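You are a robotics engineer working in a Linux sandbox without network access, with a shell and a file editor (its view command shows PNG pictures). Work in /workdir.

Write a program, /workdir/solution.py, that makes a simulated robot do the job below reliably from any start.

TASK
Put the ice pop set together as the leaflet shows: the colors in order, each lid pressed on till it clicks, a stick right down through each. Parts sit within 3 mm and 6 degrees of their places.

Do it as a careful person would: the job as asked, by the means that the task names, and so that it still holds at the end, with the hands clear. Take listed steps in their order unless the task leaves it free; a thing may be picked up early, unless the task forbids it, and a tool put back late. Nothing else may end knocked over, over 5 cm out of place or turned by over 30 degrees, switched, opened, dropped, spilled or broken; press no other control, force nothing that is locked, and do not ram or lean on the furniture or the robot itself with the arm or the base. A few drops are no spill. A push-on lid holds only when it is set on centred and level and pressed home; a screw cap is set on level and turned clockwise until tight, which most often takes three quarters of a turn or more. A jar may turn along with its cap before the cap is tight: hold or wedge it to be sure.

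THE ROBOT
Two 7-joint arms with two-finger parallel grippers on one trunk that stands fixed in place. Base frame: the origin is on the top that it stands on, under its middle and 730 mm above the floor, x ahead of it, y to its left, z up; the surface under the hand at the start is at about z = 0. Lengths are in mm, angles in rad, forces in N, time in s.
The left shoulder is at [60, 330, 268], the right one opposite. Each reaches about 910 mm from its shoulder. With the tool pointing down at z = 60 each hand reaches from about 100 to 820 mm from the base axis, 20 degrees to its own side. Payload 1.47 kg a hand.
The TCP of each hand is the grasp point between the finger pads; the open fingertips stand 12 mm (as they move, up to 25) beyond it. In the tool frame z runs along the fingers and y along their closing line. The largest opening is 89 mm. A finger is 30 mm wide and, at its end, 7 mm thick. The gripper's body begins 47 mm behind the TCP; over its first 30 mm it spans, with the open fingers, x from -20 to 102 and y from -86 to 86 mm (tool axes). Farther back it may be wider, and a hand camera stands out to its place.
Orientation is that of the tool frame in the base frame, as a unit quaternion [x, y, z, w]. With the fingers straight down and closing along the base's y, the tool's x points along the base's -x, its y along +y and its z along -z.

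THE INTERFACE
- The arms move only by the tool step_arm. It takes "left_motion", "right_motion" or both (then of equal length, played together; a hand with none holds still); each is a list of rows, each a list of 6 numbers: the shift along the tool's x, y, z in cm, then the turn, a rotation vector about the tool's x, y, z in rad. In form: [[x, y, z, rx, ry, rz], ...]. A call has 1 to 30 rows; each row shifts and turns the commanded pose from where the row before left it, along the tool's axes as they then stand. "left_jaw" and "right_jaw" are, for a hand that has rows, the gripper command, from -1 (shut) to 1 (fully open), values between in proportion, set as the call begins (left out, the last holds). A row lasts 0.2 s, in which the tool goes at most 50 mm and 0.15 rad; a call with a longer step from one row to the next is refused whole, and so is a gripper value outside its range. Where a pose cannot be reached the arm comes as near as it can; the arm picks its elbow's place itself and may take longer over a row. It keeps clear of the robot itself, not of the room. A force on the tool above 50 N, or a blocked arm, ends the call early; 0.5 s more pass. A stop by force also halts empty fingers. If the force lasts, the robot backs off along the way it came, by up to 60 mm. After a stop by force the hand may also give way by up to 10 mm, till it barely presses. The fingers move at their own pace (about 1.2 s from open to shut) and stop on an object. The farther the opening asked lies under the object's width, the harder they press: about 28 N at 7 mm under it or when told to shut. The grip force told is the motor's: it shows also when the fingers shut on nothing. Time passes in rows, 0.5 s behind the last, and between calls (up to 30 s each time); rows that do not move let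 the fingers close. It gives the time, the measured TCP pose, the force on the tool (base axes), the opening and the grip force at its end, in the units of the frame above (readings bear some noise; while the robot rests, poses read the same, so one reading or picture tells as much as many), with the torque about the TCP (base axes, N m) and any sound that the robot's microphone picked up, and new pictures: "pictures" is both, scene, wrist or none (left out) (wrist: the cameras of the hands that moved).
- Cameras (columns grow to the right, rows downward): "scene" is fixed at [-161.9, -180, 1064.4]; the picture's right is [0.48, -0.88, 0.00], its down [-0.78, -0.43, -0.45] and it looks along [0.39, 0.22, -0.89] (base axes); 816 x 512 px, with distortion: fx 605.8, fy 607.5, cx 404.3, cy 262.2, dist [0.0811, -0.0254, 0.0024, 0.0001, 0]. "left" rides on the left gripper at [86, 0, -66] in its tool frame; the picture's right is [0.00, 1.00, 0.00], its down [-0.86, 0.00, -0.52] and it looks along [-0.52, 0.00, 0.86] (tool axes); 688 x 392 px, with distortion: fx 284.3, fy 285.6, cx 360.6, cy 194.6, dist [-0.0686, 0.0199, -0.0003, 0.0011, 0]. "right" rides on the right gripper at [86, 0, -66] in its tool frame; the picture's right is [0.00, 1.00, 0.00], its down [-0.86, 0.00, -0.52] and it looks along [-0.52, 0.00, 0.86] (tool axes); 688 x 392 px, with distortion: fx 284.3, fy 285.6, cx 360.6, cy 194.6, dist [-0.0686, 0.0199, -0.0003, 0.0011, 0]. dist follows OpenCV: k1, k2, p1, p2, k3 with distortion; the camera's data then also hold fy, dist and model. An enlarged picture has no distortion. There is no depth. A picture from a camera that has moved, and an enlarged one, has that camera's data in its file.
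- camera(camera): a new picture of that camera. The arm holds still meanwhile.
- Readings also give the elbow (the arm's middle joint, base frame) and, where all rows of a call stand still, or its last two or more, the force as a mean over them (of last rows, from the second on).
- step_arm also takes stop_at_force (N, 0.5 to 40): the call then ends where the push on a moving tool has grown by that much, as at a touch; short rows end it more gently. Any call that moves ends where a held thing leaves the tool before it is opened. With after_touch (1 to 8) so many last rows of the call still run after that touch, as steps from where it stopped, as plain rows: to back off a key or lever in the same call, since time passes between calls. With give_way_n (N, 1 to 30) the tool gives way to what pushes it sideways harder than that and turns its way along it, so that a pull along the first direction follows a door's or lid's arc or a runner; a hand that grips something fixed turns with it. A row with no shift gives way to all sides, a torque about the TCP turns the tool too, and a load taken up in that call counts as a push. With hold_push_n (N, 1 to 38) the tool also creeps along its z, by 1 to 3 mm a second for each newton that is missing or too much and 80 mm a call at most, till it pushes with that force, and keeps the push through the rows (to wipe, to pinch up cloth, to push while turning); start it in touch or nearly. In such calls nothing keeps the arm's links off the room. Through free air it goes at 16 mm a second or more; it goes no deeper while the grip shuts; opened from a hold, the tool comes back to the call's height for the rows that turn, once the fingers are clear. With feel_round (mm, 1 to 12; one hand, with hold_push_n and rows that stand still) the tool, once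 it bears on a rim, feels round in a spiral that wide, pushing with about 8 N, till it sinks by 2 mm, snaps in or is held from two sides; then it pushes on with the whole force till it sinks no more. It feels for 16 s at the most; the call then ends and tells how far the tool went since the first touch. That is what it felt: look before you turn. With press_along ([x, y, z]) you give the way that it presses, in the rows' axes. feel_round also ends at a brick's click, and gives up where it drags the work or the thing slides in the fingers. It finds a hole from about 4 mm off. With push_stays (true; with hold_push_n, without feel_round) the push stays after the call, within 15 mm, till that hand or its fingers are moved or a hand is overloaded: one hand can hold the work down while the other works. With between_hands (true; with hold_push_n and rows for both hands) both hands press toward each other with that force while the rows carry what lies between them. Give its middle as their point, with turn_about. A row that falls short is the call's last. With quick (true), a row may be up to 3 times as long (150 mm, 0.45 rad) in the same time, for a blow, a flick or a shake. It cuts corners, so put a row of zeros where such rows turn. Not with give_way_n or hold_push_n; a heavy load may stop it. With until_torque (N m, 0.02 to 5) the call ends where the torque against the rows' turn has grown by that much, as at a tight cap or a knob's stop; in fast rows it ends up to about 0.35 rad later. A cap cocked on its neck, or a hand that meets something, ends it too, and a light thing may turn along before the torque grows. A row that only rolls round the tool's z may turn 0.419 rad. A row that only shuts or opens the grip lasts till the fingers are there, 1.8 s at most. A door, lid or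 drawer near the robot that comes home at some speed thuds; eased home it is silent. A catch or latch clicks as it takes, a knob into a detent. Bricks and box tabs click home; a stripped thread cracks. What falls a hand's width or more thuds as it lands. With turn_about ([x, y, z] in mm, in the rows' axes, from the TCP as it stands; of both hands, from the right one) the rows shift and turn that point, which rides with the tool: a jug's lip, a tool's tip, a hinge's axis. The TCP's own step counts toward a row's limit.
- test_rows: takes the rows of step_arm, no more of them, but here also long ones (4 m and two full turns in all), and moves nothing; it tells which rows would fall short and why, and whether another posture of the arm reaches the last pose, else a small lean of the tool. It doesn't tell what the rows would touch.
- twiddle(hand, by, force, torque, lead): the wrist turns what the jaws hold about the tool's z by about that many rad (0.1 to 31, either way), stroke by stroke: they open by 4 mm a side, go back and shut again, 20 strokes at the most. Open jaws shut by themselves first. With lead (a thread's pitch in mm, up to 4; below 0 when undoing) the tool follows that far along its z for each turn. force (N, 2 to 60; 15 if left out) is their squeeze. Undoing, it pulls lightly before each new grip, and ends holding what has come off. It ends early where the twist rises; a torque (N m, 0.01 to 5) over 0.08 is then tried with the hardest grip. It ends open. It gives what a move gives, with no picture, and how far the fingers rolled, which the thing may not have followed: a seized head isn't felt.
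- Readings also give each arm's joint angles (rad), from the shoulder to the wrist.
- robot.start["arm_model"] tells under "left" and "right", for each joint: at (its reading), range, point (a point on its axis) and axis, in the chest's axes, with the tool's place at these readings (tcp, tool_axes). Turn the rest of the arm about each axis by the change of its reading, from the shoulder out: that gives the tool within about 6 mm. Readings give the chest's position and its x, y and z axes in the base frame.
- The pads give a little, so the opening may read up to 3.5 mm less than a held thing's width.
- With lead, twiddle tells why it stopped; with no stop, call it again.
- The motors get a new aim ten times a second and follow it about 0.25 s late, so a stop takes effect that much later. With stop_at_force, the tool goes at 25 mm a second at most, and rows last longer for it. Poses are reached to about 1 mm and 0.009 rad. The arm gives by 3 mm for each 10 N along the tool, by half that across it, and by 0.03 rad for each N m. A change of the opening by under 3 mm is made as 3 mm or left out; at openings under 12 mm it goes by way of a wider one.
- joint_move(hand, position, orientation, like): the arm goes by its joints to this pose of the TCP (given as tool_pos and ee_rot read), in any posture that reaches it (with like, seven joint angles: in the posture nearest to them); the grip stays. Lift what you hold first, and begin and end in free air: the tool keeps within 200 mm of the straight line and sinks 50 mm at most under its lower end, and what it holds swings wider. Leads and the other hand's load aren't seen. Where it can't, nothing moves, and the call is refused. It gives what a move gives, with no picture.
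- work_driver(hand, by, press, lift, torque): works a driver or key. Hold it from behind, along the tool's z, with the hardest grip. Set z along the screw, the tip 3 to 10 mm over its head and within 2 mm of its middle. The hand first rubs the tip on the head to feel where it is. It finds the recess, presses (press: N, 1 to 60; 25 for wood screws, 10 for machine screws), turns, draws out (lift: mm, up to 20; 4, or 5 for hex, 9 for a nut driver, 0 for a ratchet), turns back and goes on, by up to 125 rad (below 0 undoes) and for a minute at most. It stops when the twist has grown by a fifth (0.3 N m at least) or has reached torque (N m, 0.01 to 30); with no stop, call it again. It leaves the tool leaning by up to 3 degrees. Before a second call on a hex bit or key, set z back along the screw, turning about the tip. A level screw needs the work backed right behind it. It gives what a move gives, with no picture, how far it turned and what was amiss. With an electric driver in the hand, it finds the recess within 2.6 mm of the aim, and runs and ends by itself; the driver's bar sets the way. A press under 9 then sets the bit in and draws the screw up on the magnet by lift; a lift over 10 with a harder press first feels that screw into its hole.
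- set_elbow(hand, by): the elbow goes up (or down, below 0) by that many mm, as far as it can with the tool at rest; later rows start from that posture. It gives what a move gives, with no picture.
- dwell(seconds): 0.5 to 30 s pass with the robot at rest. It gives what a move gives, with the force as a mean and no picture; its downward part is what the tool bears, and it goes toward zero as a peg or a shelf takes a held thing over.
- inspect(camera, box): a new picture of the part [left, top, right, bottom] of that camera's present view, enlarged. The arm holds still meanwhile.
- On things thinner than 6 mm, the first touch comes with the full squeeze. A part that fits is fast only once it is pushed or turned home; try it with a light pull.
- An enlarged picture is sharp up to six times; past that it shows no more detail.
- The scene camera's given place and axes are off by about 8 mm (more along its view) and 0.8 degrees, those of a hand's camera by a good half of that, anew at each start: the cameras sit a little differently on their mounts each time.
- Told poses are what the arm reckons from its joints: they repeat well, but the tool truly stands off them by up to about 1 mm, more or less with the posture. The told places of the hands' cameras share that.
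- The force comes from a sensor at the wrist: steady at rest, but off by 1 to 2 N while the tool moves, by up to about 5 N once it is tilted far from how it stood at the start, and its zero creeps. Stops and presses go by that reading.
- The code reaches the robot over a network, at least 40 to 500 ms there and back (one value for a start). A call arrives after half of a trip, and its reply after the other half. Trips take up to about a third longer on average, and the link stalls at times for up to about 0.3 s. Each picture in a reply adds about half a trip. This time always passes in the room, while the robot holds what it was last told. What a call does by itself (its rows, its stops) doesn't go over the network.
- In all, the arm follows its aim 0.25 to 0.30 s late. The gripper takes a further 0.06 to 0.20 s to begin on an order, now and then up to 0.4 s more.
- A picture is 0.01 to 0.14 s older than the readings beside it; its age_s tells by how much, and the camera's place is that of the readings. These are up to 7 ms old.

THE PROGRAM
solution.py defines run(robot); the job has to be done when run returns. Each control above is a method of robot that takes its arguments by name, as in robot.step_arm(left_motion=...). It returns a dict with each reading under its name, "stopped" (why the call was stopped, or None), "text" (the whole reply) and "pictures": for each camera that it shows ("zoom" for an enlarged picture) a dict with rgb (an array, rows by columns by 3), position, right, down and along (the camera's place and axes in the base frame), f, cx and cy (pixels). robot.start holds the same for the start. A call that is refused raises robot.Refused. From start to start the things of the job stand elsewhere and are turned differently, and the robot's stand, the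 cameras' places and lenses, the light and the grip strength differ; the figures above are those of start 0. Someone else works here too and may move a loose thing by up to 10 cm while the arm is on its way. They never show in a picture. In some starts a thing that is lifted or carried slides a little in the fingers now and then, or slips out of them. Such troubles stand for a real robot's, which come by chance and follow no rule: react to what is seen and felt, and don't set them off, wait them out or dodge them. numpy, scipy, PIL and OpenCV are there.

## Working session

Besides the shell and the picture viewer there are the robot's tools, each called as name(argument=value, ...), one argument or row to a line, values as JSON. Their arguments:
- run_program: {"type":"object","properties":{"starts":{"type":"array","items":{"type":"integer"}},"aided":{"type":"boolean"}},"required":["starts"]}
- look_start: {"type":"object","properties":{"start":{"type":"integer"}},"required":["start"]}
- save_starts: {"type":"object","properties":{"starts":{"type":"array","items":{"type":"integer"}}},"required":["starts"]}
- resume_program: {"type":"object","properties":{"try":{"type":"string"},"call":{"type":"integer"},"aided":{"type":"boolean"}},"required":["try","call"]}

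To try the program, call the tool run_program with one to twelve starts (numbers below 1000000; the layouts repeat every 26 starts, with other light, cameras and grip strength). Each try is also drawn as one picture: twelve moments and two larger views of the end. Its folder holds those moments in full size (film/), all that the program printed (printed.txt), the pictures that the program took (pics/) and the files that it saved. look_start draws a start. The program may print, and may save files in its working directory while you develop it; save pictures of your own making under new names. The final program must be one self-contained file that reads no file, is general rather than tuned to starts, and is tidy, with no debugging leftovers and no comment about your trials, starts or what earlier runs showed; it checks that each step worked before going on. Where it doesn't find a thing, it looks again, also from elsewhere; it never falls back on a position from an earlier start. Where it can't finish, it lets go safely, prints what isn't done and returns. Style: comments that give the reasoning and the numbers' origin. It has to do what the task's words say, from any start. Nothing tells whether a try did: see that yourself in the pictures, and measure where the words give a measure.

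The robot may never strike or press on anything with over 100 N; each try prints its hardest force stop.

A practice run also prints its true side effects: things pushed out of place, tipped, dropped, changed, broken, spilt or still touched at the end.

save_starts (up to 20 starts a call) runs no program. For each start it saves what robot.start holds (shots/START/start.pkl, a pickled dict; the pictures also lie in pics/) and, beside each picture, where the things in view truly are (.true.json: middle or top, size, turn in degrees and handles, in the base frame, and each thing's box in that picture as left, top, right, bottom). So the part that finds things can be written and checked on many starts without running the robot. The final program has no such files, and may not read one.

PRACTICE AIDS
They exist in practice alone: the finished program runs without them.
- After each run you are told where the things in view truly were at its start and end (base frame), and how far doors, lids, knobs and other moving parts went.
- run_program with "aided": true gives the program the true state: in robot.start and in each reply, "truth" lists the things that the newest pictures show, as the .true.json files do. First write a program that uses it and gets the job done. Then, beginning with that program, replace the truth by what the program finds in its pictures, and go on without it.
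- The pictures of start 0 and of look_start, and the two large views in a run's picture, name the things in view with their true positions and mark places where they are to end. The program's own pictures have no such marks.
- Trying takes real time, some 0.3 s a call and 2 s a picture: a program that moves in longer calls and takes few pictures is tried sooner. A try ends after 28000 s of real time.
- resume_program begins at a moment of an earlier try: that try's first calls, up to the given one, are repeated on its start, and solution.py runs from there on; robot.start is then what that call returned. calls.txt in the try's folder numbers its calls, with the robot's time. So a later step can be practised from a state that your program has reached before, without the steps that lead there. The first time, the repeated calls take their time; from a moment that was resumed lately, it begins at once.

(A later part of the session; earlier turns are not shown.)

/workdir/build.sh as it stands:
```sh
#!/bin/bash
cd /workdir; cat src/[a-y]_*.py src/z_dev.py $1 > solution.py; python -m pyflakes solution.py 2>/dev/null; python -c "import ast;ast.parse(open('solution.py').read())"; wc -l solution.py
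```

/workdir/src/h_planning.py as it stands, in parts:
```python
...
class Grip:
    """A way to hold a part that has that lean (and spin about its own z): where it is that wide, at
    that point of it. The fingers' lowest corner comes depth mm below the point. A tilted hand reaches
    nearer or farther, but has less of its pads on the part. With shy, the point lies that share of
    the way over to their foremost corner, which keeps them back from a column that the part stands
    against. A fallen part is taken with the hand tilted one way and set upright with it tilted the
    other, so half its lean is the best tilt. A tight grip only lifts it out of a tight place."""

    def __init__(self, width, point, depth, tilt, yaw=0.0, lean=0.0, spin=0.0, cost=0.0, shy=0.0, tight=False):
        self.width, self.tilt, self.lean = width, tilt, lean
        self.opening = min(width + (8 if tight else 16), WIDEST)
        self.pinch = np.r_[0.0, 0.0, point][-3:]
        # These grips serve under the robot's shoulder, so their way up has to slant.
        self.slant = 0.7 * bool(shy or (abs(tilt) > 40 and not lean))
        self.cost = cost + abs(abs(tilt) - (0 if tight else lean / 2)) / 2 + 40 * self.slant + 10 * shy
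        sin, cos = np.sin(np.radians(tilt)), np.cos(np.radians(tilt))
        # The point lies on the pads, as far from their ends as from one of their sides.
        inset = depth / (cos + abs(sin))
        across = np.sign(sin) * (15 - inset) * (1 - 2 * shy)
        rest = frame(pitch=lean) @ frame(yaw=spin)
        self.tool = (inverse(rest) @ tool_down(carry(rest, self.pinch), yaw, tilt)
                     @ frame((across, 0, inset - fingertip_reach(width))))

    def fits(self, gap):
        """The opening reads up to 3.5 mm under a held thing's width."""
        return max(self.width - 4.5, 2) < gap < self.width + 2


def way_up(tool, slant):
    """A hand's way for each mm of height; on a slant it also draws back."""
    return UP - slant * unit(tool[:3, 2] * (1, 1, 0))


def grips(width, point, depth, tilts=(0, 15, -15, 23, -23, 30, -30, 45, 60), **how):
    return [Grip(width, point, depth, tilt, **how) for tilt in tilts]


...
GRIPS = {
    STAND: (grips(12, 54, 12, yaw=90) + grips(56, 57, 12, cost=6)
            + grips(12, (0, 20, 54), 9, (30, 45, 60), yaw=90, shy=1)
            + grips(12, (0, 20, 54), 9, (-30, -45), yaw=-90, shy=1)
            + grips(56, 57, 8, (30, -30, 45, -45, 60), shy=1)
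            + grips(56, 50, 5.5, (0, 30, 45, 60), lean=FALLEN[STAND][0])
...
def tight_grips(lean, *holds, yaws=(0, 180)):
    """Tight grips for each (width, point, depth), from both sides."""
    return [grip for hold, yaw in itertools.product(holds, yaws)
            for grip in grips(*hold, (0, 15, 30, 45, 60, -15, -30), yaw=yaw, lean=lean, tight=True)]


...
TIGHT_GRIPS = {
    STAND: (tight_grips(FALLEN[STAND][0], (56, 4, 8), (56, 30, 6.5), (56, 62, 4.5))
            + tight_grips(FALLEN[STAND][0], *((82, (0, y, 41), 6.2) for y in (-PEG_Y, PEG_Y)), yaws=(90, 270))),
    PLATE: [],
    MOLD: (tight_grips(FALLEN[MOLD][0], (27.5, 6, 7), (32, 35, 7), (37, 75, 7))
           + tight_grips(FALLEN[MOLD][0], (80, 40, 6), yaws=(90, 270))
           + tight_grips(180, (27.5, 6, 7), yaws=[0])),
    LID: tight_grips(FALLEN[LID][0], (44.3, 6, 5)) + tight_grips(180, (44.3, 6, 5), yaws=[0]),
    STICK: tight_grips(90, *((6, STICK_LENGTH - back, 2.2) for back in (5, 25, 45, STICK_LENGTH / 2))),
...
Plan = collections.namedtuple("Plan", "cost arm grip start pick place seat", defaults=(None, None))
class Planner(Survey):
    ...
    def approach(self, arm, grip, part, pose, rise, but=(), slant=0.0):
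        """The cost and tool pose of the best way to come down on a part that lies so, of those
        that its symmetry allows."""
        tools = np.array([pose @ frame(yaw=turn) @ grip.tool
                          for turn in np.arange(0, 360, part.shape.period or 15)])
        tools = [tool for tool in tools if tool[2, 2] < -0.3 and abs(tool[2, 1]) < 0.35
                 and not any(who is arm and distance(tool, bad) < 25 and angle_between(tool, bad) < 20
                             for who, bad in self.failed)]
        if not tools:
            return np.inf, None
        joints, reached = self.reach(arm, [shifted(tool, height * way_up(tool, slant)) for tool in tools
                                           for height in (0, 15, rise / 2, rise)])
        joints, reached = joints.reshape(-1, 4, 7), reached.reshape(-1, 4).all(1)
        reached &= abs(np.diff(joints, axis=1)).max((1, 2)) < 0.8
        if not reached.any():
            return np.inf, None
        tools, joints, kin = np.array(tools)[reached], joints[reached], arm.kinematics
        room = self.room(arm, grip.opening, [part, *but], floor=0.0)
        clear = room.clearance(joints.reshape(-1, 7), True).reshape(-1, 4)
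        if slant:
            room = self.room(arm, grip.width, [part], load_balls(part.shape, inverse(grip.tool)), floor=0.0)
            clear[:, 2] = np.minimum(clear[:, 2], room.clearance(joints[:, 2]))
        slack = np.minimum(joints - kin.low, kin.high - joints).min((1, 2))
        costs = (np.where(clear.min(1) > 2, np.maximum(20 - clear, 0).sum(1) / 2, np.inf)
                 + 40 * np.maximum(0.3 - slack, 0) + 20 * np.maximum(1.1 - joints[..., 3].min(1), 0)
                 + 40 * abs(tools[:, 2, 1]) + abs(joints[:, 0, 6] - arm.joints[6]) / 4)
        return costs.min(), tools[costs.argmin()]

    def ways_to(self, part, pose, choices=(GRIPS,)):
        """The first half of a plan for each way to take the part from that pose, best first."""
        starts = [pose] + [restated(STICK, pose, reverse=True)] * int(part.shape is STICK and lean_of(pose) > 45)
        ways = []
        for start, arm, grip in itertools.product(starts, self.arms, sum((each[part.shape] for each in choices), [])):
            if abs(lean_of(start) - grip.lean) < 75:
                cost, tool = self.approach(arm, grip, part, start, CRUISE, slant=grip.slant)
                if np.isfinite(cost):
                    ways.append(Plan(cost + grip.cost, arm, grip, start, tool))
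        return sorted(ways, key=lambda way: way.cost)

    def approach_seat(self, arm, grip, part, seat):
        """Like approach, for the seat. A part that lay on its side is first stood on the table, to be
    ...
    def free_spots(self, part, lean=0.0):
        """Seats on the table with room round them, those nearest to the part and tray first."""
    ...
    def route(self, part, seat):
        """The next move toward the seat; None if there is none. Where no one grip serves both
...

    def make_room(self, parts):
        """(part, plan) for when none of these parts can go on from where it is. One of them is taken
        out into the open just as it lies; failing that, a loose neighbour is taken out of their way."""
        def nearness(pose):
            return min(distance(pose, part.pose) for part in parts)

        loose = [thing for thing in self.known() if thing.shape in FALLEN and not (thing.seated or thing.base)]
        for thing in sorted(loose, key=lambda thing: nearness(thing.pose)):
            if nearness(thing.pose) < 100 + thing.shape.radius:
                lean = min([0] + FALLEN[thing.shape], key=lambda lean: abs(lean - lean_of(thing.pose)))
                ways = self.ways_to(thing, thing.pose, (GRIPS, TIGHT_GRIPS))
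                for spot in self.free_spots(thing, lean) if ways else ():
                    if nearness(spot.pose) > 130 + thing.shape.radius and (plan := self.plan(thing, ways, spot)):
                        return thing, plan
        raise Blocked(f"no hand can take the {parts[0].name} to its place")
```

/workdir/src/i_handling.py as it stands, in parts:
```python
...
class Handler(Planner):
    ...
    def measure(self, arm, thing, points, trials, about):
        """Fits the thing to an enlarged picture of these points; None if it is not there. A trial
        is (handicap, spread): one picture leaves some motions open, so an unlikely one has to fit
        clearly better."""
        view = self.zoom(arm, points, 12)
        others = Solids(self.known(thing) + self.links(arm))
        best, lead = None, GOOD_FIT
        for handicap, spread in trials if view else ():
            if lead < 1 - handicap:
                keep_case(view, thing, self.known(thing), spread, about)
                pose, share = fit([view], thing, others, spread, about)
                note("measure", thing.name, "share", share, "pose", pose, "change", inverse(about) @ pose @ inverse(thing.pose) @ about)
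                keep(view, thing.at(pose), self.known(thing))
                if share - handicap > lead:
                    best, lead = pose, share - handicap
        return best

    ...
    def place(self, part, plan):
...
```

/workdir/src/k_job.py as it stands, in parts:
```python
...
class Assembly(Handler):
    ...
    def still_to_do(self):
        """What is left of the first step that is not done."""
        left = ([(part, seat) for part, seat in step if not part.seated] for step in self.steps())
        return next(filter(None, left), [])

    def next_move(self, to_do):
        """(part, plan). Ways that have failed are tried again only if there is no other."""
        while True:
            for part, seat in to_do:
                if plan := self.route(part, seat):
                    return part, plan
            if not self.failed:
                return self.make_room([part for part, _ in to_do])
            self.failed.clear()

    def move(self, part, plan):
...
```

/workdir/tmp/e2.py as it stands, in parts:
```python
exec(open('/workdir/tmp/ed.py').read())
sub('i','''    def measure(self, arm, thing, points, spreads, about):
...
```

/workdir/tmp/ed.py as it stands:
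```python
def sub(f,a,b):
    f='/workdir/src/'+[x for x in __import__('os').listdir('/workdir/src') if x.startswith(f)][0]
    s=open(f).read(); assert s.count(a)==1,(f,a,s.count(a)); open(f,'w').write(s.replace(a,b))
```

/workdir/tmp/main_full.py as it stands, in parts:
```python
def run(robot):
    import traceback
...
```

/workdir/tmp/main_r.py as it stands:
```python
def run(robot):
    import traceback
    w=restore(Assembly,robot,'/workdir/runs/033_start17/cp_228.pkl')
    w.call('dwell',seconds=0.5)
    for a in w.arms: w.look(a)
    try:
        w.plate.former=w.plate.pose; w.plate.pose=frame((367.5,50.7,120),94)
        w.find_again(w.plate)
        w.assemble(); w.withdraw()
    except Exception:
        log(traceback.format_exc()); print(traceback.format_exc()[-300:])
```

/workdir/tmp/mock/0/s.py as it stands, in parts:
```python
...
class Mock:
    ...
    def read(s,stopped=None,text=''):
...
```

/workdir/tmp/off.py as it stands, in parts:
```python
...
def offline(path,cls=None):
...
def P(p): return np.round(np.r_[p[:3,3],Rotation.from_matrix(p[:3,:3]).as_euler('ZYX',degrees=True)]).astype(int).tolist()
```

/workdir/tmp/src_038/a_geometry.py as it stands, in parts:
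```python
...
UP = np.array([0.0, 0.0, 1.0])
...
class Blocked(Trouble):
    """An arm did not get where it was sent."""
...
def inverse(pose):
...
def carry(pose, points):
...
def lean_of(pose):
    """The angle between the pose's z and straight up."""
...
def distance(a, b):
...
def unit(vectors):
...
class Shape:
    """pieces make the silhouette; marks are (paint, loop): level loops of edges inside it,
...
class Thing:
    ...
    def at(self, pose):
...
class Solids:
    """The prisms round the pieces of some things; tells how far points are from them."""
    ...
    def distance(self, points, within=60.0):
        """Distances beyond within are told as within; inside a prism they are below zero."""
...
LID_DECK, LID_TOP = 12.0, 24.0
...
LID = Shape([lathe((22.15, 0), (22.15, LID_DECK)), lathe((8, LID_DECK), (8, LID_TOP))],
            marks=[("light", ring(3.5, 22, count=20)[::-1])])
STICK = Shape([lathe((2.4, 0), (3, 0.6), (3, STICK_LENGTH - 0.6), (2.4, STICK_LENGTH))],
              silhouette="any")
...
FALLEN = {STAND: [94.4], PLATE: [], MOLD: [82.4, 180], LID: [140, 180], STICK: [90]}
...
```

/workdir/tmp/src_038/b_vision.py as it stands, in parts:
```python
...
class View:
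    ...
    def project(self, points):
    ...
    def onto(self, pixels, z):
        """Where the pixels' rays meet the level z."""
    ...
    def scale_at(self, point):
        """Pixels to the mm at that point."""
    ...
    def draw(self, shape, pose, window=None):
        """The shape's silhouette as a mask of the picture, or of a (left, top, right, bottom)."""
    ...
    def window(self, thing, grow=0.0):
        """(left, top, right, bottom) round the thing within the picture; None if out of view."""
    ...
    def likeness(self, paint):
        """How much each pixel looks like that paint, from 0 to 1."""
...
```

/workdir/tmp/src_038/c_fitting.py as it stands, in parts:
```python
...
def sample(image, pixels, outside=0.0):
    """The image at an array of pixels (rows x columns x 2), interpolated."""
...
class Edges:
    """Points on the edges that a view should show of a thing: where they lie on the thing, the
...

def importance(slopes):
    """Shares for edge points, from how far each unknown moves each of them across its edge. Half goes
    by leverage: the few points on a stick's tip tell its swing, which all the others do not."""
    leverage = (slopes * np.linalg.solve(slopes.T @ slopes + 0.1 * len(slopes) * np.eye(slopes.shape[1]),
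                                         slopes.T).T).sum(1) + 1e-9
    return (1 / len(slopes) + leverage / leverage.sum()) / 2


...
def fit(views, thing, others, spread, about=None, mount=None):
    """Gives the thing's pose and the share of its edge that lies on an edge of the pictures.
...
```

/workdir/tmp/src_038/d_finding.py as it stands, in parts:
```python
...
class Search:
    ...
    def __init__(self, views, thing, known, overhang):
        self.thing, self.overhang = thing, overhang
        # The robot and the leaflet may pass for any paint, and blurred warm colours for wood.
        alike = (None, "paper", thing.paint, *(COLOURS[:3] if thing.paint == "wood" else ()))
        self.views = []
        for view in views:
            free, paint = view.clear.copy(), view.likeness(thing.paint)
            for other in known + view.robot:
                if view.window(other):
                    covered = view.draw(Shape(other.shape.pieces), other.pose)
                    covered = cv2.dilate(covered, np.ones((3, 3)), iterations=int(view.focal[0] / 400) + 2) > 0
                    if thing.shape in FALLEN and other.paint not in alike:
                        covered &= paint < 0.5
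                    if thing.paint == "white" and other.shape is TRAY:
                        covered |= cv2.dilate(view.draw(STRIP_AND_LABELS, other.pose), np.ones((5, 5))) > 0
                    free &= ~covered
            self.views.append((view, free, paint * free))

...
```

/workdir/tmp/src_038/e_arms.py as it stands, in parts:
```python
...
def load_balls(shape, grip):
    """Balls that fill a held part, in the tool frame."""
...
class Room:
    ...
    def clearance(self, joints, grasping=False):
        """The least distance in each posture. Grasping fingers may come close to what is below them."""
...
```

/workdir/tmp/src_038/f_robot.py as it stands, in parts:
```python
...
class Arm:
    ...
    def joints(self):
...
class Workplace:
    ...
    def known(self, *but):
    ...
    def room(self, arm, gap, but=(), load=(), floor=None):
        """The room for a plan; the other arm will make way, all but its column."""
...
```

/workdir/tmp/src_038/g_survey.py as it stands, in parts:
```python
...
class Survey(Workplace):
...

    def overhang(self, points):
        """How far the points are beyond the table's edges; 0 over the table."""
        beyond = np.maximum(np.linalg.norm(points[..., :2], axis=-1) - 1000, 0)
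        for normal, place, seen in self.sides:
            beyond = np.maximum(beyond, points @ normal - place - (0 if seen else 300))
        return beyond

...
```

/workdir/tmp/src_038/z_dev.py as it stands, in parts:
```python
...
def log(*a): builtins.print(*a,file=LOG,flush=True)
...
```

```bash
cd /workdir && cp -r src tmp/src_040 && cat > tmp/e1.py <<'E'
exec(open('/workdir/tmp/ed.py').read())
# D: sticks
sub('c','''def importance(slopes):''','''def painted(view, thing, others):
    """The share of the thing's outline that has its paint 2 mm farther in."""
    edges = Edges(view, thing, others)
    pixels = view.project(carry(thing.pose, edges.points)) + 2 * edges.scale * edges.normals
    return sample(view.likeness(thing.paint), pixels[None]).mean() if len(pixels) else 0.0


def importance(slopes):''')
sub('i','''                pose, share = fit([view], thing, others, spread, about)
''','''                pose, share = fit([view], thing, others, spread, about)
                if thing.shape is STICK:    # the block's grain passes for up to 0.7 of one, but is darker
                    share -= 0.35 * (1 - painted(view, thing.at(pose), others))
''')
sub('d','''            for other in known + view.robot:
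                if view.window(other):
                    covered = view.draw(Shape(other.shape.pieces), other.pose)
                    covered = cv2.dilate(covered, np.ones((3, 3)), iterations=int(view.focal[0] / 400) + 2) > 0
''','''            if thing.paint == "wood" and paint.any():       # so is the table's rim
                pixels = np.argwhere(paint > 0)
                free[tuple(pixels.T)] &= overhang(view.onto(pixels[:, ::-1], 0), 8) == 0
            for other in known + view.robot:
                if view.window(other):
                    # A stick may lean by 12 mm in its hole, and must not be taken for another.
                    play = 12 * view.scale_at(other.middle) * (thing.shape is other.shape is STICK)
                    covered = cv2.dilate(view.draw(Shape(other.shape.pieces), other.pose), np.ones((3, 3)),
                                         iterations=int(view.focal[0] / 400 + play) + 2) > 0
''')
sub('g','''    def overhang(self, points):
        """How far the points are beyond the table's edges; 0 over the table."""''','''    def overhang(self, points, margin=0.0):
        """How far the points are beyond the table's edges, less that margin; 0 over the table."""''')
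sub('g','points @ normal - place - (0 if seen else 300))','points @ normal - place + (margin if seen else -300))')
# C: grips
sub('h','''    other, so half its lean is the best tilt. A tight grip only lifts it out of a tight place."""

    def __init__(self, width, point, depth, tilt, yaw=0.0, lean=0.0, spin=0.0, cost=0.0, shy=0.0, tight=False):
        self.width, self.tilt, self.lean = width, tilt, lean
''','''    other, so half its lean is the best tilt. A tight grip only lifts it out of a tight place."""

    def __init__(self, width, point, depth, tilt, yaw=0.0, lean=0.0, spin=0.0, cost=0.0, shy=0.0,
                 slant=0.0, tight=False):
        self.width, self.tilt, self.lean, self.tight = width, tilt, lean, tight
''')
sub('h','self.slant = 0.7 * bool(shy or (abs(tilt) > 40 and not lean))','self.slant = 0.7 if shy or (abs(tilt) > 40 and not lean) else slant')
sub('h','''    """A hand's way for each mm of height; on a slant it also draws back."""
    return UP - slant * unit(tool[:3, 2] * (1, 1, 0))''','''    """A hand's way for each mm of height; on a slant a tilted hand also draws back."""
    ahead = tool[:3, 2] * (1, 1, 0)
    return UP - slant * ahead / max(np.linalg.norm(ahead), 0.3)''')
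sub('h','''    """Tight grips for each (width, point, depth), from both sides."""
    return [grip for hold, yaw in itertools.product(holds, yaws)
            for grip in grips(*hold, (0, 15, 30, 45, 60, -15, -30), yaw=yaw, lean=lean, tight=True)]''','''    """Tight grips for each (width, point, depth), from both sides, also for under the rack."""
    return [grip for hold, yaw, slant in itertools.product(holds, yaws, (0, 0.7, 1.5))
            for grip in grips(*hold, (0, 15, 30, 45, 60, -15, -30), yaw=yaw, lean=lean, slant=slant, tight=True)]''')
sub('h','''    LID: tight_grips(FALLEN[LID][0], (44.3, 6, 5)) + tight_grips(180, (44.3, 6, 5), yaws=[0]),''','''    LID: (tight_grips(FALLEN[LID][0], (44.3, 6, 5)) + tight_grips(180, (44.3, 6, 5), yaws=[0])
          + tight_grips(90, (LID_DECK, (-18, 0, 6), 5), yaws=(90, 270))),''')
sub('h','if tool[2, 2] < -0.3 and abs(tool[2, 1]) < 0.35\n','if tool[2, 2] < -0.3 and abs(tool[2, 1]) < 0.35 + 0.25 * grip.tight\n')
# A: dense heights
sub('h','''        costs = (np.where(clear.min(1) > 2, np.maximum(20 - clear, 0).sum(1) / 2, np.inf)
                 + 40 * np.maximum(0.3 - slack, 0) + 20 * np.maximum(1.1 - joints[..., 3].min(1), 0)
                 + 40 * abs(tools[:, 2, 1]) + abs(joints[:, 0, 6] - arm.joints[6]) / 4)
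        return costs.min(), tools[costs.argmin()]
''','''        costs = (np.where(clear.min(1) > 2, np.maximum(20 - clear, 0).sum(1) / 2, np.inf)
                 + 40 * np.maximum(0.3 - slack, 0) + 20 * np.maximum(1.1 - joints[..., 3].min(1), 0)
                 + 40 * abs(tools[:, 2, 1]) + abs(joints[:, 0, 6] - arm.joints[6]) / 4)
        for k in costs.argsort()[:np.isfinite(costs).sum()]:
            # The plate is thin enough to lie between those four heights.
            between = np.linspace(joints[k, :-1], joints[k, 1:], 6)[1:-1].reshape(-1, 7)
            if clear[k].min() > 20 or room.clearance(between, True).min() > 1:
                return costs[k], tools[k]
        return np.inf, None

    def comes_free(self, part, pose, up):
        """Whether the part passes everything on that way up, but for what it stands in."""
        points = carry(pose, np.linspace(part.shape.corners, part.shape.middle, 6))
        others = [thing for thing in self.known(part) + self.fixed if Solids([thing]).distance(points, 1).min() > -4]
        gaps = Solids(others).distance(np.array([points + height * up for height in range(0, 100, 5)]), 1)
        return gaps.min() > min(gaps[0].min(), 0) - 2.5
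''')
sub('h','''            room = self.room(arm, grip.width, [part], load_balls(part.shape, inverse(grip.tool)), floor=0.0)
            clear[:, 2] = np.minimum(clear[:, 2], room.clearance(joints[:, 2]))''','''            laden = self.room(arm, grip.width, [part], load_balls(part.shape, inverse(grip.tool)), floor=0.0)
            clear[:, 2] = np.minimum(clear[:, 2], laden.clearance(joints[:, 2]))''')
sub('h','''                if np.isfinite(cost):
                    ways.append(Plan(cost + grip.cost, arm, grip, start, tool))''','''                if np.isfinite(cost) and (pose is not part.pose or part.former is None
                                          or self.comes_free(part, start, way_up(tool, grip.slant))):
                    ways.append(Plan(cost + grip.cost, arm, grip, start, tool))''')
s=open('/workdir/src/h_planning.py').read(); s=s[:s.index('    def make_room(')]+'''    def clear_away(self, thing, parts):
        """A plan that takes the thing out into the open, away from these parts, and lays it down
        as it lay or in the nearest way that it can rest; None if there is none."""
        ways = self.ways_to(thing, thing.pose, (GRIPS, TIGHT_GRIPS))
        now = lean_of(thing.pose)
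        rest = min([0] + FALLEN[thing.shape], key=lambda lean: abs(lean - now))
        for lean in [rest] + [now] * int(min(now, 3 * abs(now - rest)) > 45) if ways else ():
            for spot in self.free_spots(thing, lean):
                if min(distance(spot.pose, part.pose) for part in parts) > 130 + thing.shape.radius:
                    if plan := self.plan(thing, ways, spot):
                        return plan
        return None

    def neighbours(self, parts):
        """These parts and the loose ones near them, the nearest first."""
        nearness = {thing: min(distance(thing.pose, part.pose) for part in parts) for thing in self.known()
                    if thing.shape in FALLEN and not (thing.seated or thing.base)}
        return [thing for thing in sorted(nearness, key=nearness.get) if nearness[thing] < 100 + thing.shape.radius]
'''
open('/workdir/src/h_planning.py','w').write(s)
sub('k','''        """(part, plan). Ways that have failed are tried again only if there is no other."""
        while True:
            for part, seat in to_do:
                if plan := self.route(part, seat):
                    return part, plan
            if not self.failed:
                return self.make_room([part for part, _ in to_do])
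            self.failed.clear()
''','''        """(part, plan). A part that cannot go on from where it is is taken out into the open. Where
        that cannot be done, ways that have failed are tried again, and then its neighbours moved."""
        parts = [part for part, _ in to_do]
        while True:
            for part, seat in to_do:
                if plan := self.route(part, seat):
                    return part, plan
            stuck = [part for part in parts if not self.ways_to(part, part.pose)]
            for thing in stuck if self.failed else self.neighbours(parts):
                if plan := self.clear_away(thing, parts):
                    return thing, plan
            if not self.failed:
                raise Blocked(f"no hand can take the {parts[0].name} to its place")
            self.failed.clear()
''')
E
python tmp/e1.py && ./build.sh tmp/main_full.py && cat > tmp/t40.py <<'E'
exec(open('/workdir/tmp/simplan.py').read().split("if __name__")[0])
for cp in sys.argv[1:]:
    w=offline('/workdir/runs/'+cp); t=time.time()
    to_do=w.still_to_do(); part,seat=[x for x in to_do if x[0].former is not None][0]
    print(cp,part.name,P(part.pose),P(inverse(w.tray.pose)@part.pose))
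    ways=w.ways_to(part,part.pose,(GRIPS,TIGHT_GRIPS)); print('%.0fs'%(time.time()-t),[(round(p.cost),p.arm.hand[0],p.grip.width,p.grip.tilt,p.grip.slant) for p in ways][:12])
    try:
        p,plan=w.next_move([(part,seat)]); print(p.name,plan.cost,plan.grip.width,plan.grip.slant,P(plan.pick),P(plan.place),P(plan.seat.pose),'%.0fs'%(time.time()-t))
    except Blocked as e: print(e,'%.0fs'%(time.time()-t))
E
python tmp/t40.py 040_start38/cp_484.pkl 040_start37/cp_1146.pkl
```

```text
2459 solution.py
040_start38/cp_484.pkl yellow mold [219, -149, 12, 58, 72, 0] [-89, -105, 12, 107, 72, 0]
4s [(5, 'l', 32, 0, 0), (8, 'l', 27.5, 15, 0), (10, 'l', 32, 15, 0), (11, 'l', 27.5, 0, 0), (22, 'r', 27.5, 15, 0), (23, 'l', 32, 0, 0), (24, 'r', 32, 0, 0), (24, 'r', 32, 15, 0), (27, 'l', 27.5, 30, 0), (28, 'l', 32, -15, 0), (28, 'l', 32, 15, 0), (31, 'r', 32, 0, 0)]
yellow mold 5.076797998560857 32 0 [235, -124, 40, -122, 11, -180] [286, -304, 35, -135, 0, -180] [262, -328, 13, 45, 82, 0] 9s
040_start37/cp_1146.pkl green lid [273, -57, 30, -48, 69, -180] [-15, -34, 30, -147, 69, -180]
3s [(43, 'l', 12.0, 15, 0), (44, 'r', 12.0, 15, 0), (46, 'r', 12.0, -15, 0), (70, 'r', 12.0, 0, 0.7), (90, 'l', 12.0, 15, 1.5)]
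green lid 57.4820586432793 12.0 0 [294, -23, 42, 23, 41, 152] [401, 85, 46, 33, 28, 156] [388, 52, 25, -45, 69, 180] 6s
```

```bash
cd /workdir && cat tmp/res.sh; tmp/res.sh 040_start37 1146; tail -12 solution.py
```

```text
#!/bin/bash
# res.sh CP : build a main that resumes from this checkpoint
cat > /workdir/tmp/main_r.py <<EOT
def run(robot):
    import traceback
    w=restore(Assembly,robot,'$(ls /workdir/runs/$1*/cp_$2.pkl)')
    try: w.assemble(); w.withdraw()
    except Exception:
        log(traceback.format_exc()); print(traceback.format_exc()[-300:])
EOT
/workdir/build.sh tmp/main_r.py
2451 solution.py
    tray=[t for t in T.values() if t['name']=='drip tray'][0]; F=inverse(frame(tray['centre'],tray['yaw']))
    out=[]
    for (n,c),t in sorted(T.items()):
        p=carry(F,c); pitch=138 if 'stand' in n else 50
        if abs(p[1])<20 and n!='drip tray' and 'stick' not in n: out.append('%s(%.1f %.1f)'%(n[:3]+n[-3],p[0]-pitch*round(p[0]/pitch),p[1]))
    log('TRUTH tray',tray['centre'],tray['yaw'],*out)
def run(robot):
    import traceback
    w=restore(Assembly,robot,'/workdir/runs/040_start37/cp_1146.pkl')
    try: w.assemble(); w.withdraw()
    except Exception:
        log(traceback.format_exc()); print(traceback.format_exc()[-300:])
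```

```bash
cd /workdir && cat > tmp/callno.py <<'E'
# callno.py RUN N : number in calls.txt of log call N
import sys,re
run,n=sys.argv[1],int(sys.argv[2]); L=open(f'/workdir/runs/{run}/log.txt').read().split('\n')
t=[l for l in L if l.startswith('CHECKPOINT %d '%n)][0].split()[-3]; print(t)
C=open(f'/workdir/runs/{run}/calls.txt').read().split('\n')
for l in C:
    m=re.findall(r'\d+\.\d+',l)
    if m and abs(float(m[0])-float(t))<3: print(l[:110])
E
python tmp/callno.py 040_start37 1146; python tmp/callno.py 040_start38 484; head -3 runs/040_start38/calls.txt
```

```text
2123.3
1144 2122.0 s joint_move
1145 2123.3 s dwell
1146 2123.6 s inspect
746.8
479 743.9 s dwell
480 743.9 s inspect
481 745.7 s joint_move
482 746.8 s dwell
483 746.8 s inspect
1 2.1 s step_arm
2 2.1 s camera
3 4.6 s step_arm
```

resume_program(
  try="040_start37",
  call=1146,
)

```text
start 37: the program ran to its end; ended at 2367 s after 139 calls; force stops 0; side effects: none; picture: runs/041_start37/film.png
truly, at the start (base frame, mm): drip tray middle [238.0, -47.0, 9.0], turned 99.0 degrees; end stand middle [407.0, 264.0, 41.0], turned -60.0 degrees; end stand middle [72.0, 244.0, 41.0], turned 60.0 degrees; rack plate middle [453.0, 35.0, 5.0], turned 90.0 degrees; red pop mold middle [248.0, 224.0, 40.0], turned -77.0 degrees; wooden stick middle [423.0, -306.0, 73.0], turned -97.0 degrees; orange pop mold middle [310.0, 325.0, 40.0], turned -53.0 degrees; wooden stick middle [419.0, -342.0, 73.0], turned -97.0 degrees; yellow pop mold middle [86.0, 92.0, 40.0], turned 169.0 degrees; wooden stick middle [414.0, -377.0, 73.0], turned -97.0 degrees; green pop mold middle [178.0, 354.0, 40.0], turned 112.0 degrees; wooden stick middle [410.0, -413.0, 73.0], turned -97.0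 degrees; purple pop mold middle [333.0, 189.0, 40.0], turned 17.0 degrees; wooden stick middle [405.0, -449.0, 73.0], turned -97.0 degrees; red mold lid middle [427.0, -243.0, 12.0], turned -89.0 degrees; orange mold lid middle [329.0, -503.0, 12.0], turned -2.0 degrees
truly, at the end (base frame, mm): drip tray middle [238.0, -47.0, 9.0], turned 99.0 degrees; end stand middle [260.0, -183.0, 45.0], turned -81.0 degrees; end stand middle [217.0, 90.0, 45.0], turned -81.0 degrees; rack plate middle [239.0, -47.0, 77.0], turned 99.0 degrees; red pop mold middle [256.0, -144.0, 60.0], turned -37.0 degrees; wooden stick middle [423.0, -306.0, 73.0], turned -97.0 degrees; orange pop mold middle [247.0, -96.0, 60.0], turned 103.0 degrees; wooden stick middle [419.0, -342.0, 73.0], turned -97.0 degrees; yellow pop mold middle [239.0, -46.0, 60.0], turned -36.0 degrees; wooden stick middle [414.0, -377.0, 73.0], turned -97.0 degrees; green pop mold middle [233.0, 4.0, 60.0], turned 54.0 degrees; wooden stick middle [410.0, -413.0, 73.0], turned -97.0 degrees; purple pop mold middle [225.0, 52.0, 60.0], turned -36.0 degrees; wooden stick middle [405.0, -449.0, 73.0], turned -97.0 degrees; red mold lid middle [256.0, -144.0, 103.0], turned -50.0 degrees; orange mold lid middle [247.0, -96.0, 103.0], turned 67.0 degrees
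e "solution.py", line 2303, in assemble
    part, plan = self.next_move(to_do)
                 ~~~~~~~~~~~~~~^^^^^^^
  File "solution.py", line 2270, in next_move
    raise Blocked(f"no hand can take the {parts[0].name} to its place")
<run_path>.Blocked: no hand can take the green lid to its place
```

```bash
cd /workdir && grep -v "^   #.*\(joint\)\|fit picture\|vantage\|test_rows" runs/041_start37/log.txt | cut -c1-175 | head -60
```

```text
   #1147 camera left 
   #1148 camera right 
PLAN purple lid right tilt 0 width 16 cost 7.09  [321.5, -367.6, 37.5, -165.0, -0.0, -180.0] [224.1, 51.0, 128.5, -81.1, 0.0, 180.0]
   #1149 t=2127.0 step_ r [287.0, 29.4, 262.2] F [0.6, 0.8, 0.3] gap 31.9 q [1.06, 0.18, 0.03, 1.7, -0.13, 1.68, 2.85] {'right_jaw': -0.2792792792792792}  
   #1154 inspect right [270, 102, 449, 204]
measure purple lid share 1.00 pose [321.5, -366.1, 0.1, -0.0, -0.0, -0.0] change [0.0, 1.6, 0.1, -0.0, -0.0, 0.0]
   #1157 t=2138.9 step_ r [321.5, -366.2, 54.9] F [-0.1, 1.1, 0.6] gap 31.9 q [-0.18, -0.34, 0.06, 2.96, 0.03, 0.52, 2.72]   
   #1158 inspect right [238, 148, 484, 287]
measure purple lid share 0.97 pose [321.7, -366.1, 0.1, -0.0, -0.0, 0.0] change [0.2, -0.0, 0.1, -0.0, -0.0, 0.0]
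   #1159 t=2141.1 step_ r [321.5, -366.5, 37.0] F [0.1, 1.1, 0.7] gap 31.9 q [-0.19, -0.25, 0.06, 2.97, 0.03, 0.43, 2.73] {'stop_at_force': 5.0}  
   #1160 t=2142.9 step_ r [321.6, -366.6, 37.1] F [0.3, 1.3, 0.8] gap 15.1 q [-0.18, -0.25, 0.05, 2.97, 0.04, 0.42, 2.71] {'right_jaw': -1.0}  
   #1161 t=2145.6 step_ r [322.2, -366.0, 137.7] F [0.1, 1.3, 0.1] gap 15.1 q [-0.17, -0.62, 0.04, 2.86, 0.03, 0.9, 2.72]   
   #1166 inspect right [239, 31, 482, 169]
measure purple mold share 0.72 pose [222.6, 51.5, 20.0, -66.1, 0.0, -0.0] change [-1.0, -1.1, -0.0, 0.0, 0.0, -0.0]
measure purple mold share 0.72 pose [222.6, 51.5, 20.0, -66.1, 0.0, -0.0] change [-1.0, -1.1, -0.0, 0.0, 0.0, -0.0]
   #1169 inspect right [224, 162, 496, 317]
measure purple lid share 0.93 pose [217.0, 100.1, 135.6, 84.0, -0.0, -0.4] change [-0.6, -0.1, 0.4, -0.0, 0.0, -0.0]
   #1172 t=2159.6 step_ r [222.3, 51.1, 150.3] F [0.0, 1.0, 0.3] gap 15.1 q [1.12, -0.08, 0.04, 2.37, 0.02, 0.85, 2.57]   
   #1173 t=2161.0 step_ r [222.9, 52.3, 150.4] F [0.2, 1.2, 0.4] gap 15.1 q [1.12, -0.07, 0.05, 2.36, 0.0, 0.86, 2.58]   
   #1174 t=2163.2 step_ r [223.0, 52.5, 129.5] F [0.0, 0.8, 1.4] gap 15.1 q [1.11, -0.04, 0.05, 2.39, 0.01, 0.79, 2.58] {'stop_at_force': 5.0} stopped in row 7 (right hand): t
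   #1175 t=2164.6 step_ r [223.1, 52.8, 129.5] F [0.4, 1.1, 0.8] gap 15.1 q [1.11, -0.04, 0.05, 2.39, 0.01, 0.78, 2.57] {'stop_at_force': 5.0} stopped in row 2 (right hand): t
touch purple lid off [0.55, 0.9, 1.8]
   #1176 t=2166.1 step_ r [223.1, 52.9, 129.5] F [0.2, 1.0, 2.8] gap 15.1 q [1.11, -0.04, 0.05, 2.39, 0.01, 0.78, 2.57]   
   #1177 t=2167.5 step_ r [223.2, 52.9, 129.4] F [0.0, 0.7, 6.1] gap 15.1 q [1.11, -0.04, 0.05, 2.39, 0.01, 0.78, 2.57]   
   #1178 t=2168.9 step_ r [223.5, 53.2, 129.3] F [-0.3, 0.3, 8.3] gap 15.1 q [1.11, -0.03, 0.05, 2.39, 0.01, 0.79, 2.57]   
   #1179 t=2170.4 step_ r [223.3, 53.4, 129.2] F [0.4, -0.1, 11.3] gap 15.1 q [1.11, -0.03, 0.05, 2.39, 0.01, 0.78, 2.58]   
   #1180 t=2171.9 step_ r [223.2, 53.4, 129.1] F [0.6, 0.3, 12.7] gap 15.1 q [1.11, -0.04, 0.05, 2.39, 0.01, 0.78, 2.58]   
   #1181 t=2173.3 step_ r [223.3, 53.6, 129.0] F [0.3, -0.7, 16.5] gap 15.1 q [1.11, -0.03, 0.05, 2.39, 0.02, 0.78, 2.57]   
   #1182 t=2174.8 step_ r [223.2, 53.4, 129.0] F [0.5, 1.5, 16.8] gap 15.1 q [1.11, -0.04, 0.05, 2.39, 0.01, 0.78, 2.57]   
   #1183 t=2176.2 step_ r [223.1, 53.4, 128.9] F [0.4, 1.1, 18.5] gap 15.1 q [1.11, -0.04, 0.05, 2.39, 0.01, 0.78, 2.57]   
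   #1184 t=2177.6 step_ r [223.1, 53.0, 127.7] F [0.5, 1.1, 20.8] gap 15.1 q [1.11, -0.03, 0.05, 2.39, 0.02, 0.78, 2.57]   ['heard: snap']
   #1185 t=2179.0 step_ r [223.1, 52.7, 127.7] F [0.4, 2.2, 16.6] gap 15.1 q [1.11, -0.03, 0.05, 2.39, 0.02, 0.79, 2.57]   
   #1186 t=2180.5 step_ r [222.6, 52.3, 128.0] F [1.2, 3.6, 12.7] gap 15.1 q [1.11, -0.03, 0.06, 2.39, 0.01, 0.79, 2.58]   
   #1187 t=2182.0 step_ r [222.8, 52.1, 128.0] F [-0.2, 2.4, 10.1] gap 15.1 q [1.11, -0.03, 0.06, 2.39, 0.01, 0.79, 2.57]   
   #1188 t=2183.4 step_ r [222.9, 51.6, 128.1] F [-0.2, 1.6, 7.8] gap 15.1 q [1.11, -0.04, 0.06, 2.39, 0.01, 0.78, 2.57]   
   #1189 t=2184.8 step_ r [222.9, 51.6, 128.2] F [0.5, 1.8, 4.6] gap 15.1 q [1.11, -0.04, 0.06, 2.4, 0.01, 0.78, 2.58]   
   #1190 t=2186.3 step_ r [221.9, 52.8, 128.2] F [0.2, 1.0, 1.1] gap 15.1 q [1.11, -0.03, 0.06, 2.39, 0.01, 0.78, 2.58]   
   #1191 t=2187.9 step_ r [222.6, 52.6, 128.1] F [0.5, 1.5, 0.5] gap 26.3 q [1.11, -0.03, 0.06, 2.39, 0.02, 0.78, 2.57] {'right_jaw': -0.4144144144144144}  
   #1192 t=2190.0 step_ r [222.4, 52.6, 175.6] F [0.1, 1.0, 0.3] gap 26.3 q [1.1, -0.11, 0.06, 2.33, 0.02, 0.93, 2.57]   
   #1193 inspect right [252, 126, 468, 248]
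measure purple lid share 0.99 pose [222.9, 52.0, 91.0, 83.7, 0.0, 0.0] change [-0.4, -0.9, 0.0, 0.0, -0.0, 0.0]
placed purple lid off seat [-0.3, 0.4, -0.0, 149.8, 0.0, -0.0] in tray [100.6, -1.2, 91.0, -15.5, 0.0, 0.0]
CHECKPOINT 1193 purple lid t 2190.0 cpu 3
PLAN green lid left tilt 15 width 12.00 cost 57.47 relay [293.9, -22.8, 42.5, 22.6, 41.3, 151.6] [400.6, 85.5, 46.5, 33.3, 27.8, 156.2]
   #1194 t=2195.3 step_ l [98.3, 546.8, 539.5] F [-0.8, -0.1, -0.4] gap 19.9 q [-1.35, -0.56, -0.02, 1.59, -0.01, 2.11, 0.03] {'left_jaw': -0.5495495495495495}  
   #1201 inspect left [181, 36, 409, 166]
measure green lid share 0.51 pose [273.7, -57.1, 29.7, -45.4, 69.1, 180.0] change [-0.4, 0.5, 0.0, 2.3, -0.0, 0.0]
measure green lid share 0.45 pose [273.7, -57.0, 29.7, -46.0, 69.1, 180.0] change [-0.4, 0.3, 0.1, 1.7, -0.0, 0.0]
   #1204 t=2214.0 step_ l [293.6, -22.2, 87.2] F [-0.8, -0.6, -0.2] gap 19.9 q [0.54, 0.11, 0.13, 2.51, 1.31, 0.85, 0.2]   
   #1205 t=2215.4 step_ l [292.3, -21.8, 87.4] F [-0.9, -0.5, -0.2] gap 19.9 q [0.54, 0.11, 0.13, 2.52, 1.31, 0.85, 0.2]   
   #1206 inspect left [203, 116, 444, 253]
measure green lid share 0.48 pose [274.5, -57.0, 29.6, -45.1, 69.1, 180.0] change [-0.5, -0.5, -0.0, 0.3, 0.0, 0.0]
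measure green lid share 0.48 pose [274.2, -57.2, 29.6, -45.2, 69.1, 180.0] change [-0.4, -0.1, -0.1, 0.2, 0.0, 0.0]
   #1207 t=2218.7 step_ l [293.6, -21.8, 55.3] F [-0.5, 0.6, 0.9] gap 19.9 q [0.66, 0.22, 0.01, 2.49, 1.38, 0.83, 0.1] {'stop_at_force': 5.0} stopped in row 8 (left hand): the
   #1208 t=2220.0 step_ l [293.8, -21.2, 54.8] F [-0.7, -0.1, 0.2] gap 19.9 q [0.66, 0.22, 0.01, 2.49, 1.38, 0.84, 0.1] {'stop_at_force': 5.0} stopped in row 2 (left hand): th
TROUBLE the fingers met something on their way down to the green lid
   #1209 t=2221.3 step_ l [293.6, -21.8, 55.1] F [-0.5, 0.6, 1.0] gap 19.9 q [0.66, 0.21, 0.01, 2.49, 1.39, 0.83, 0.1] {'left_jaw': -0.5518018018018018}  
   #1210 t=2223.7 step_ l [293.0, -21.4, 142.1] F [-0.7, -0.4, -0.5] gap 19.9 q [0.65, -0.05, 0.01, 2.53, 1.2, 0.91, 0.39]   
CHECKPOINT 1210 green lid t 2223.7 cpu 7
PLAN green lid right tilt 0 width 12.00 cost 85.83 relay [289.0, -25.0, 45.2, -166.8, -54.0, -142.6] [374.4, 65.6, 58.2, -135.0, 0.0, -159.1]
```

```bash
cd /workdir && grep "PLAN\|TROUBLE\|identify" runs/041_start37/log.txt | cut -c1-175 | tail -n +3; cat > tmp/e2.py <<'E'
exec(open('/workdir/tmp/ed.py').read())
sub('h','''    """A hand's way for each mm of height; on a slant a tilted hand also draws back."""
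    ahead = tool[:3, 2] * (1, 1, 0)
    return UP - slant * ahead / max(np.linalg.norm(ahead), 0.3)''','''    """A hand's way for each mm of height, along its pads. On a slant a tilted hand also draws back."""
    ahead, across = tool[:3, 2] * (1, 1, 0), tool[:3, 1]
    way = UP - slant * ahead / max(np.linalg.norm(ahead), 0.3)
    if abs(across[2]) > 0.1:
        way -= (way @ across) * across
    return way / max(way[2], 0.3)''')
E
python tmp/e2.py; python tmp/t40.py 040_start38/cp_484.pkl 040_start37/cp_1146.pkl  041_start37/cp_1193.pkl
```

```text
TROUBLE the fingers met something on their way down to the green lid
PLAN green lid right tilt 0 width 12.00 cost 85.83 relay [289.0, -25.0, 45.2, -166.8, -54.0, -142.6] [374.4, 65.6, 58.2, -135.0, 0.0, -159.1]
TROUBLE the fingers did not shut on the green lid as they should
PLAN green lid right tilt 0 width 12.00 cost 87.33 relay [286.4, -21.1, 45.2, -165.3, -54.0, -142.6] [374.4, 65.6, 58.2, -135.0, 0.0, -159.1]
TROUBLE the green lid is not where it was
identify green lid 0.40 0.55 [269.3, -63.9, 23.5, -91.4, 40.0, -180.0]
identify green lid 0.67 0.92 [272.2, -63.5, 28.8, -18.8, 50.6, 180.0]
040_start38/cp_484.pkl yellow mold [219, -149, 12, 58, 72, 0] [-89, -105, 12, 107, 72, 0]
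5s [(5, 'l', 32, 0, 0), (8, 'l', 27.5, 15, 0), (10, 'l', 32, 15, 0), (11, 'l', 27.5, 0, 0), (22, 'l', 32, 0, 0), (22, 'r', 32, 15, 0), (24, 'r', 32, 0, 0), (27, 'l', 27.5, 30, 0), (30, 'r', 32, 0, 0), (34, 'l', 32, 30, 0), (35, 'r', 27.5, 30, 0), (40, 'r', 32, 30, 0)]
yellow mold 5.076797998560857 32 0 [235, -124, 40, -122, 11, -180] [286, -304, 35, -135, 0, -180] [262, -328, 13, 45, 82, 0] 10s
040_start37/cp_1146.pkl green lid [273, -57, 30, -48, 69, -180] [-15, -34, 30, -147, 69, -180]
3s [(90, 'l', 12.0, 15, 1.5)]
green lid 104.39835118124138 12.0 1.5 [294, -23, 42, 23, 41, 152] [401, 85, 46, 33, 28, 156] [388, 52, 25, -45, 69, 180] 6s
041_start37/cp_1193.pkl green lid [273, -57, 30, -48, 69, -180] [-15, -34, 30, -147, 69, -180]
3s [(90, 'l', 12.0, 15, 1.5)]
green lid 104.38935118124138 12.0 1.5 [294, -23, 42, 23, 41, 152] [401, 85, 46, 33, 28, 156] [388, 52, 25, -45, 69, 180] 6s
```

```bash
cd /workdir && tmp/res.sh 041_start37 1193; python tmp/callno.py 041_start37 1193
```

```text
2454 solution.py
2190.0
1191 2187.9 s step_arm
1192 2190.0 s step_arm
1193 2190.2 s inspect
```

resume_program(
  try="041_start37",
  call=1193,
)

```text
start 37: the program ran to its end; ended at 2637 s after 234 calls; force stops 0; side effects: none; picture: runs/042_start37/film.png
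truly, at the start (base frame, mm): drip tray middle [238.0, -47.0, 9.0], turned 99.0 degrees; end stand middle [407.0, 264.0, 41.0], turned -60.0 degrees; end stand middle [72.0, 244.0, 41.0], turned 60.0 degrees; rack plate middle [453.0, 35.0, 5.0], turned 90.0 degrees; red pop mold middle [248.0, 224.0, 40.0], turned -77.0 degrees; wooden stick middle [423.0, -306.0, 73.0], turned -97.0 degrees; orange pop mold middle [310.0, 325.0, 40.0], turned -53.0 degrees; wooden stick middle [419.0, -342.0, 73.0], turned -97.0 degrees; yellow pop mold middle [86.0, 92.0, 40.0], turned 169.0 degrees; wooden stick middle [414.0, -377.0, 73.0], turned -97.0 degrees; green pop mold middle [178.0, 354.0, 40.0], turned 112.0 degrees; wooden stick middle [410.0, -413.0, 73.0], turned -97.0 degrees; purple pop mold middle [333.0, 189.0, 40.0], turned 17.0 degrees; wooden stick middle [405.0, -449.0, 73.0], turned -97.0 degrees; red mold lid middle [427.0, -243.0, 12.0], turned -89.0 degrees; orange mold lid middle [329.0, -503.0, 12.0], turned -2.0 degrees
truly, at the end (base frame, mm): drip tray middle [238.0, -47.0, 9.0], turned 99.0 degrees; end stand middle [260.0, -183.0, 45.0], turned -81.0 degrees; end stand middle [216.0, 90.0, 45.0], turned -81.0 degrees; rack plate middle [238.0, -46.0, 77.0], turned 99.0 degrees; red pop mold middle [254.0, -146.0, 60.0], turned -51.0 degrees; wooden stick middle [423.0, -306.0, 73.0], turned -97.0 degrees; orange pop mold middle [246.0, -95.0, 60.0], turned 156.0 degrees; wooden stick middle [419.0, -342.0, 73.0], turned -97.0 degrees; yellow pop mold middle [239.0, -47.0, 60.0], turned -40.0 degrees; wooden stick middle [414.0, -377.0, 73.0], turned -97.0 degrees; green pop mold middle [231.0, 3.0, 60.0], turned 46.0 degrees; wooden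 stick middle [410.0, -413.0, 73.0], turned -97.0 degrees; purple pop mold middle [223.0, 52.0, 60.0], turned -39.0 degrees; wooden stick middle [405.0, -449.0, 73.0], turned -97.0 degrees; red mold lid middle [254.0, -146.0, 103.0], turned -64.0 degrees; orange mold lid middle [246.0, -95.0, 103.0], turned 120.0 degrees
e "solution.py", line 2306, in assemble
    part, plan = self.next_move(to_do)
                 ~~~~~~~~~~~~~~^^^^^^^
  File "solution.py", line 2273, in next_move
    raise Blocked(f"no hand can take the {parts[0].name} to its place")
<run_path>.Blocked: no hand can take the green lid to its place
```

```bash
cd /workdir && grep "PLAN\|TROUBLE\|identify\|placed\|touch" runs/042_start37/log.txt | cut -c1-175; sed -n 1,30p runs/042_start37/log.txt | grep "step_\|measure" | cut -c1-170; ls runs/042_start37/fits | wc -l
```

```text
PLAN green lid left tilt 15 width 12.00 cost 104.39 relay [293.9, -22.8, 42.5, 22.6, 41.3, 151.6] [400.6, 85.5, 46.5, 33.3, 27.8, 156.2]
TROUBLE the green lid is not where it was
identify green lid 0.48 0.00 [269.8, -47.0, 0.0, 0.0, 0.0, 0.0]
identify green lid 0.68 0.16 [267.5, -49.7, 24.0, -179.9, -0.0, -180.0]
PLAN green lid left tilt 30 width 44.30 cost 70.68 relay [281.7, -45.9, 35.4, -164.9, -70.0, -180.0] [390.4, 70.4, 35.4, -135.0, -70.0, -180.0]
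TROUBLE the green lid is not where it was
identify green lid 0.48 0.49 [269.7, -49.7, -0.0, -0.0, -0.0, -0.0]
identify green lid 0.68 0.17 [267.6, -49.6, 24.0, -179.8, -0.0, 180.0]
PLAN green lid left tilt 30 width 44.30 cost 70.55 relay [281.7, -45.7, 35.4, -164.8, -70.0, 180.0] [390.4, 70.4, 35.4, -135.0, -70.0, -180.0]
TROUBLE the green lid is not where it was
identify green lid 0.47 0.42 [269.5, -49.2, -0.0, 0.0, 0.0, -0.0]
identify green lid 0.68 0.10 [273.0, -51.3, 23.5, 2.7, 40.0, 180.0]
PLAN green lid left tilt 30 width 44.30 cost 78.12 relay [283.8, -50.8, 36.3, -142.3, -67.0, 154.8] [398.5, 60.0, 36.4, -0.0, 10.0, 180.0]
TROUBLE the green lid is not where it was
identify green lid 0.49 0.35 [269.1, -49.8, -0.0, 0.0, 0.0, -0.0]
identify green lid 0.69 0.83 [273.3, -56.3, 29.6, -42.8, 66.7, 180.0]
   #1196 t=2195.8 step_ l [98.2, 546.8, 539.5] F [-0.8, -0.1, -0.4] gap 19.9 q [-1.35, -0.56, -0.02, 1.59, -0.01, 2.11, 0.03] {'left_jaw': -0.5495495495495495}  
measure green lid share 0.38 pose [278.6, -52.4, 29.5, -45.9, 69.1, 180.0] change [-0.3, -6.4, -0.1, 1.8, -0.0, 0.0]
measure green lid share 0.37 pose [273.6, -56.8, 29.7, -46.2, 69.1, 180.0] change [-0.1, 0.3, 0.1, 1.5, -0.0, 0.0]
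measure green lid share 0.53 pose [273.5, -56.3, 29.6, -45.4, 69.1, 180.0] change [0.3, 0.1, -0.0, 2.3, 0.0, 0.0]
measure green lid share 0.45 pose [273.4, -56.4, 29.7, -46.0, 69.1, 180.0] change [0.3, 0.1, 0.0, 1.7, -0.0, 0.0]
   #1209 t=2219.3 step_ l [326.1, 32.4, 86.9] F [-0.5, -0.2, -0.2] gap 19.9 q [0.23, 0.11, 0.24, 2.51, 1.15, 0.92, 0.18]   
measure green lid share 0.39 pose [273.4, -57.2, 29.6, -44.6, 69.1, 180.0] change [-0.7, 0.9, -0.1, 0.7, 0.0, 0.0]
measure green lid share 0.37 pose [273.7, -56.7, 29.6, -45.1, 69.1, 180.0] change [-0.5, 0.2, -0.0, 0.2, 0.0, 0.0]
24
```

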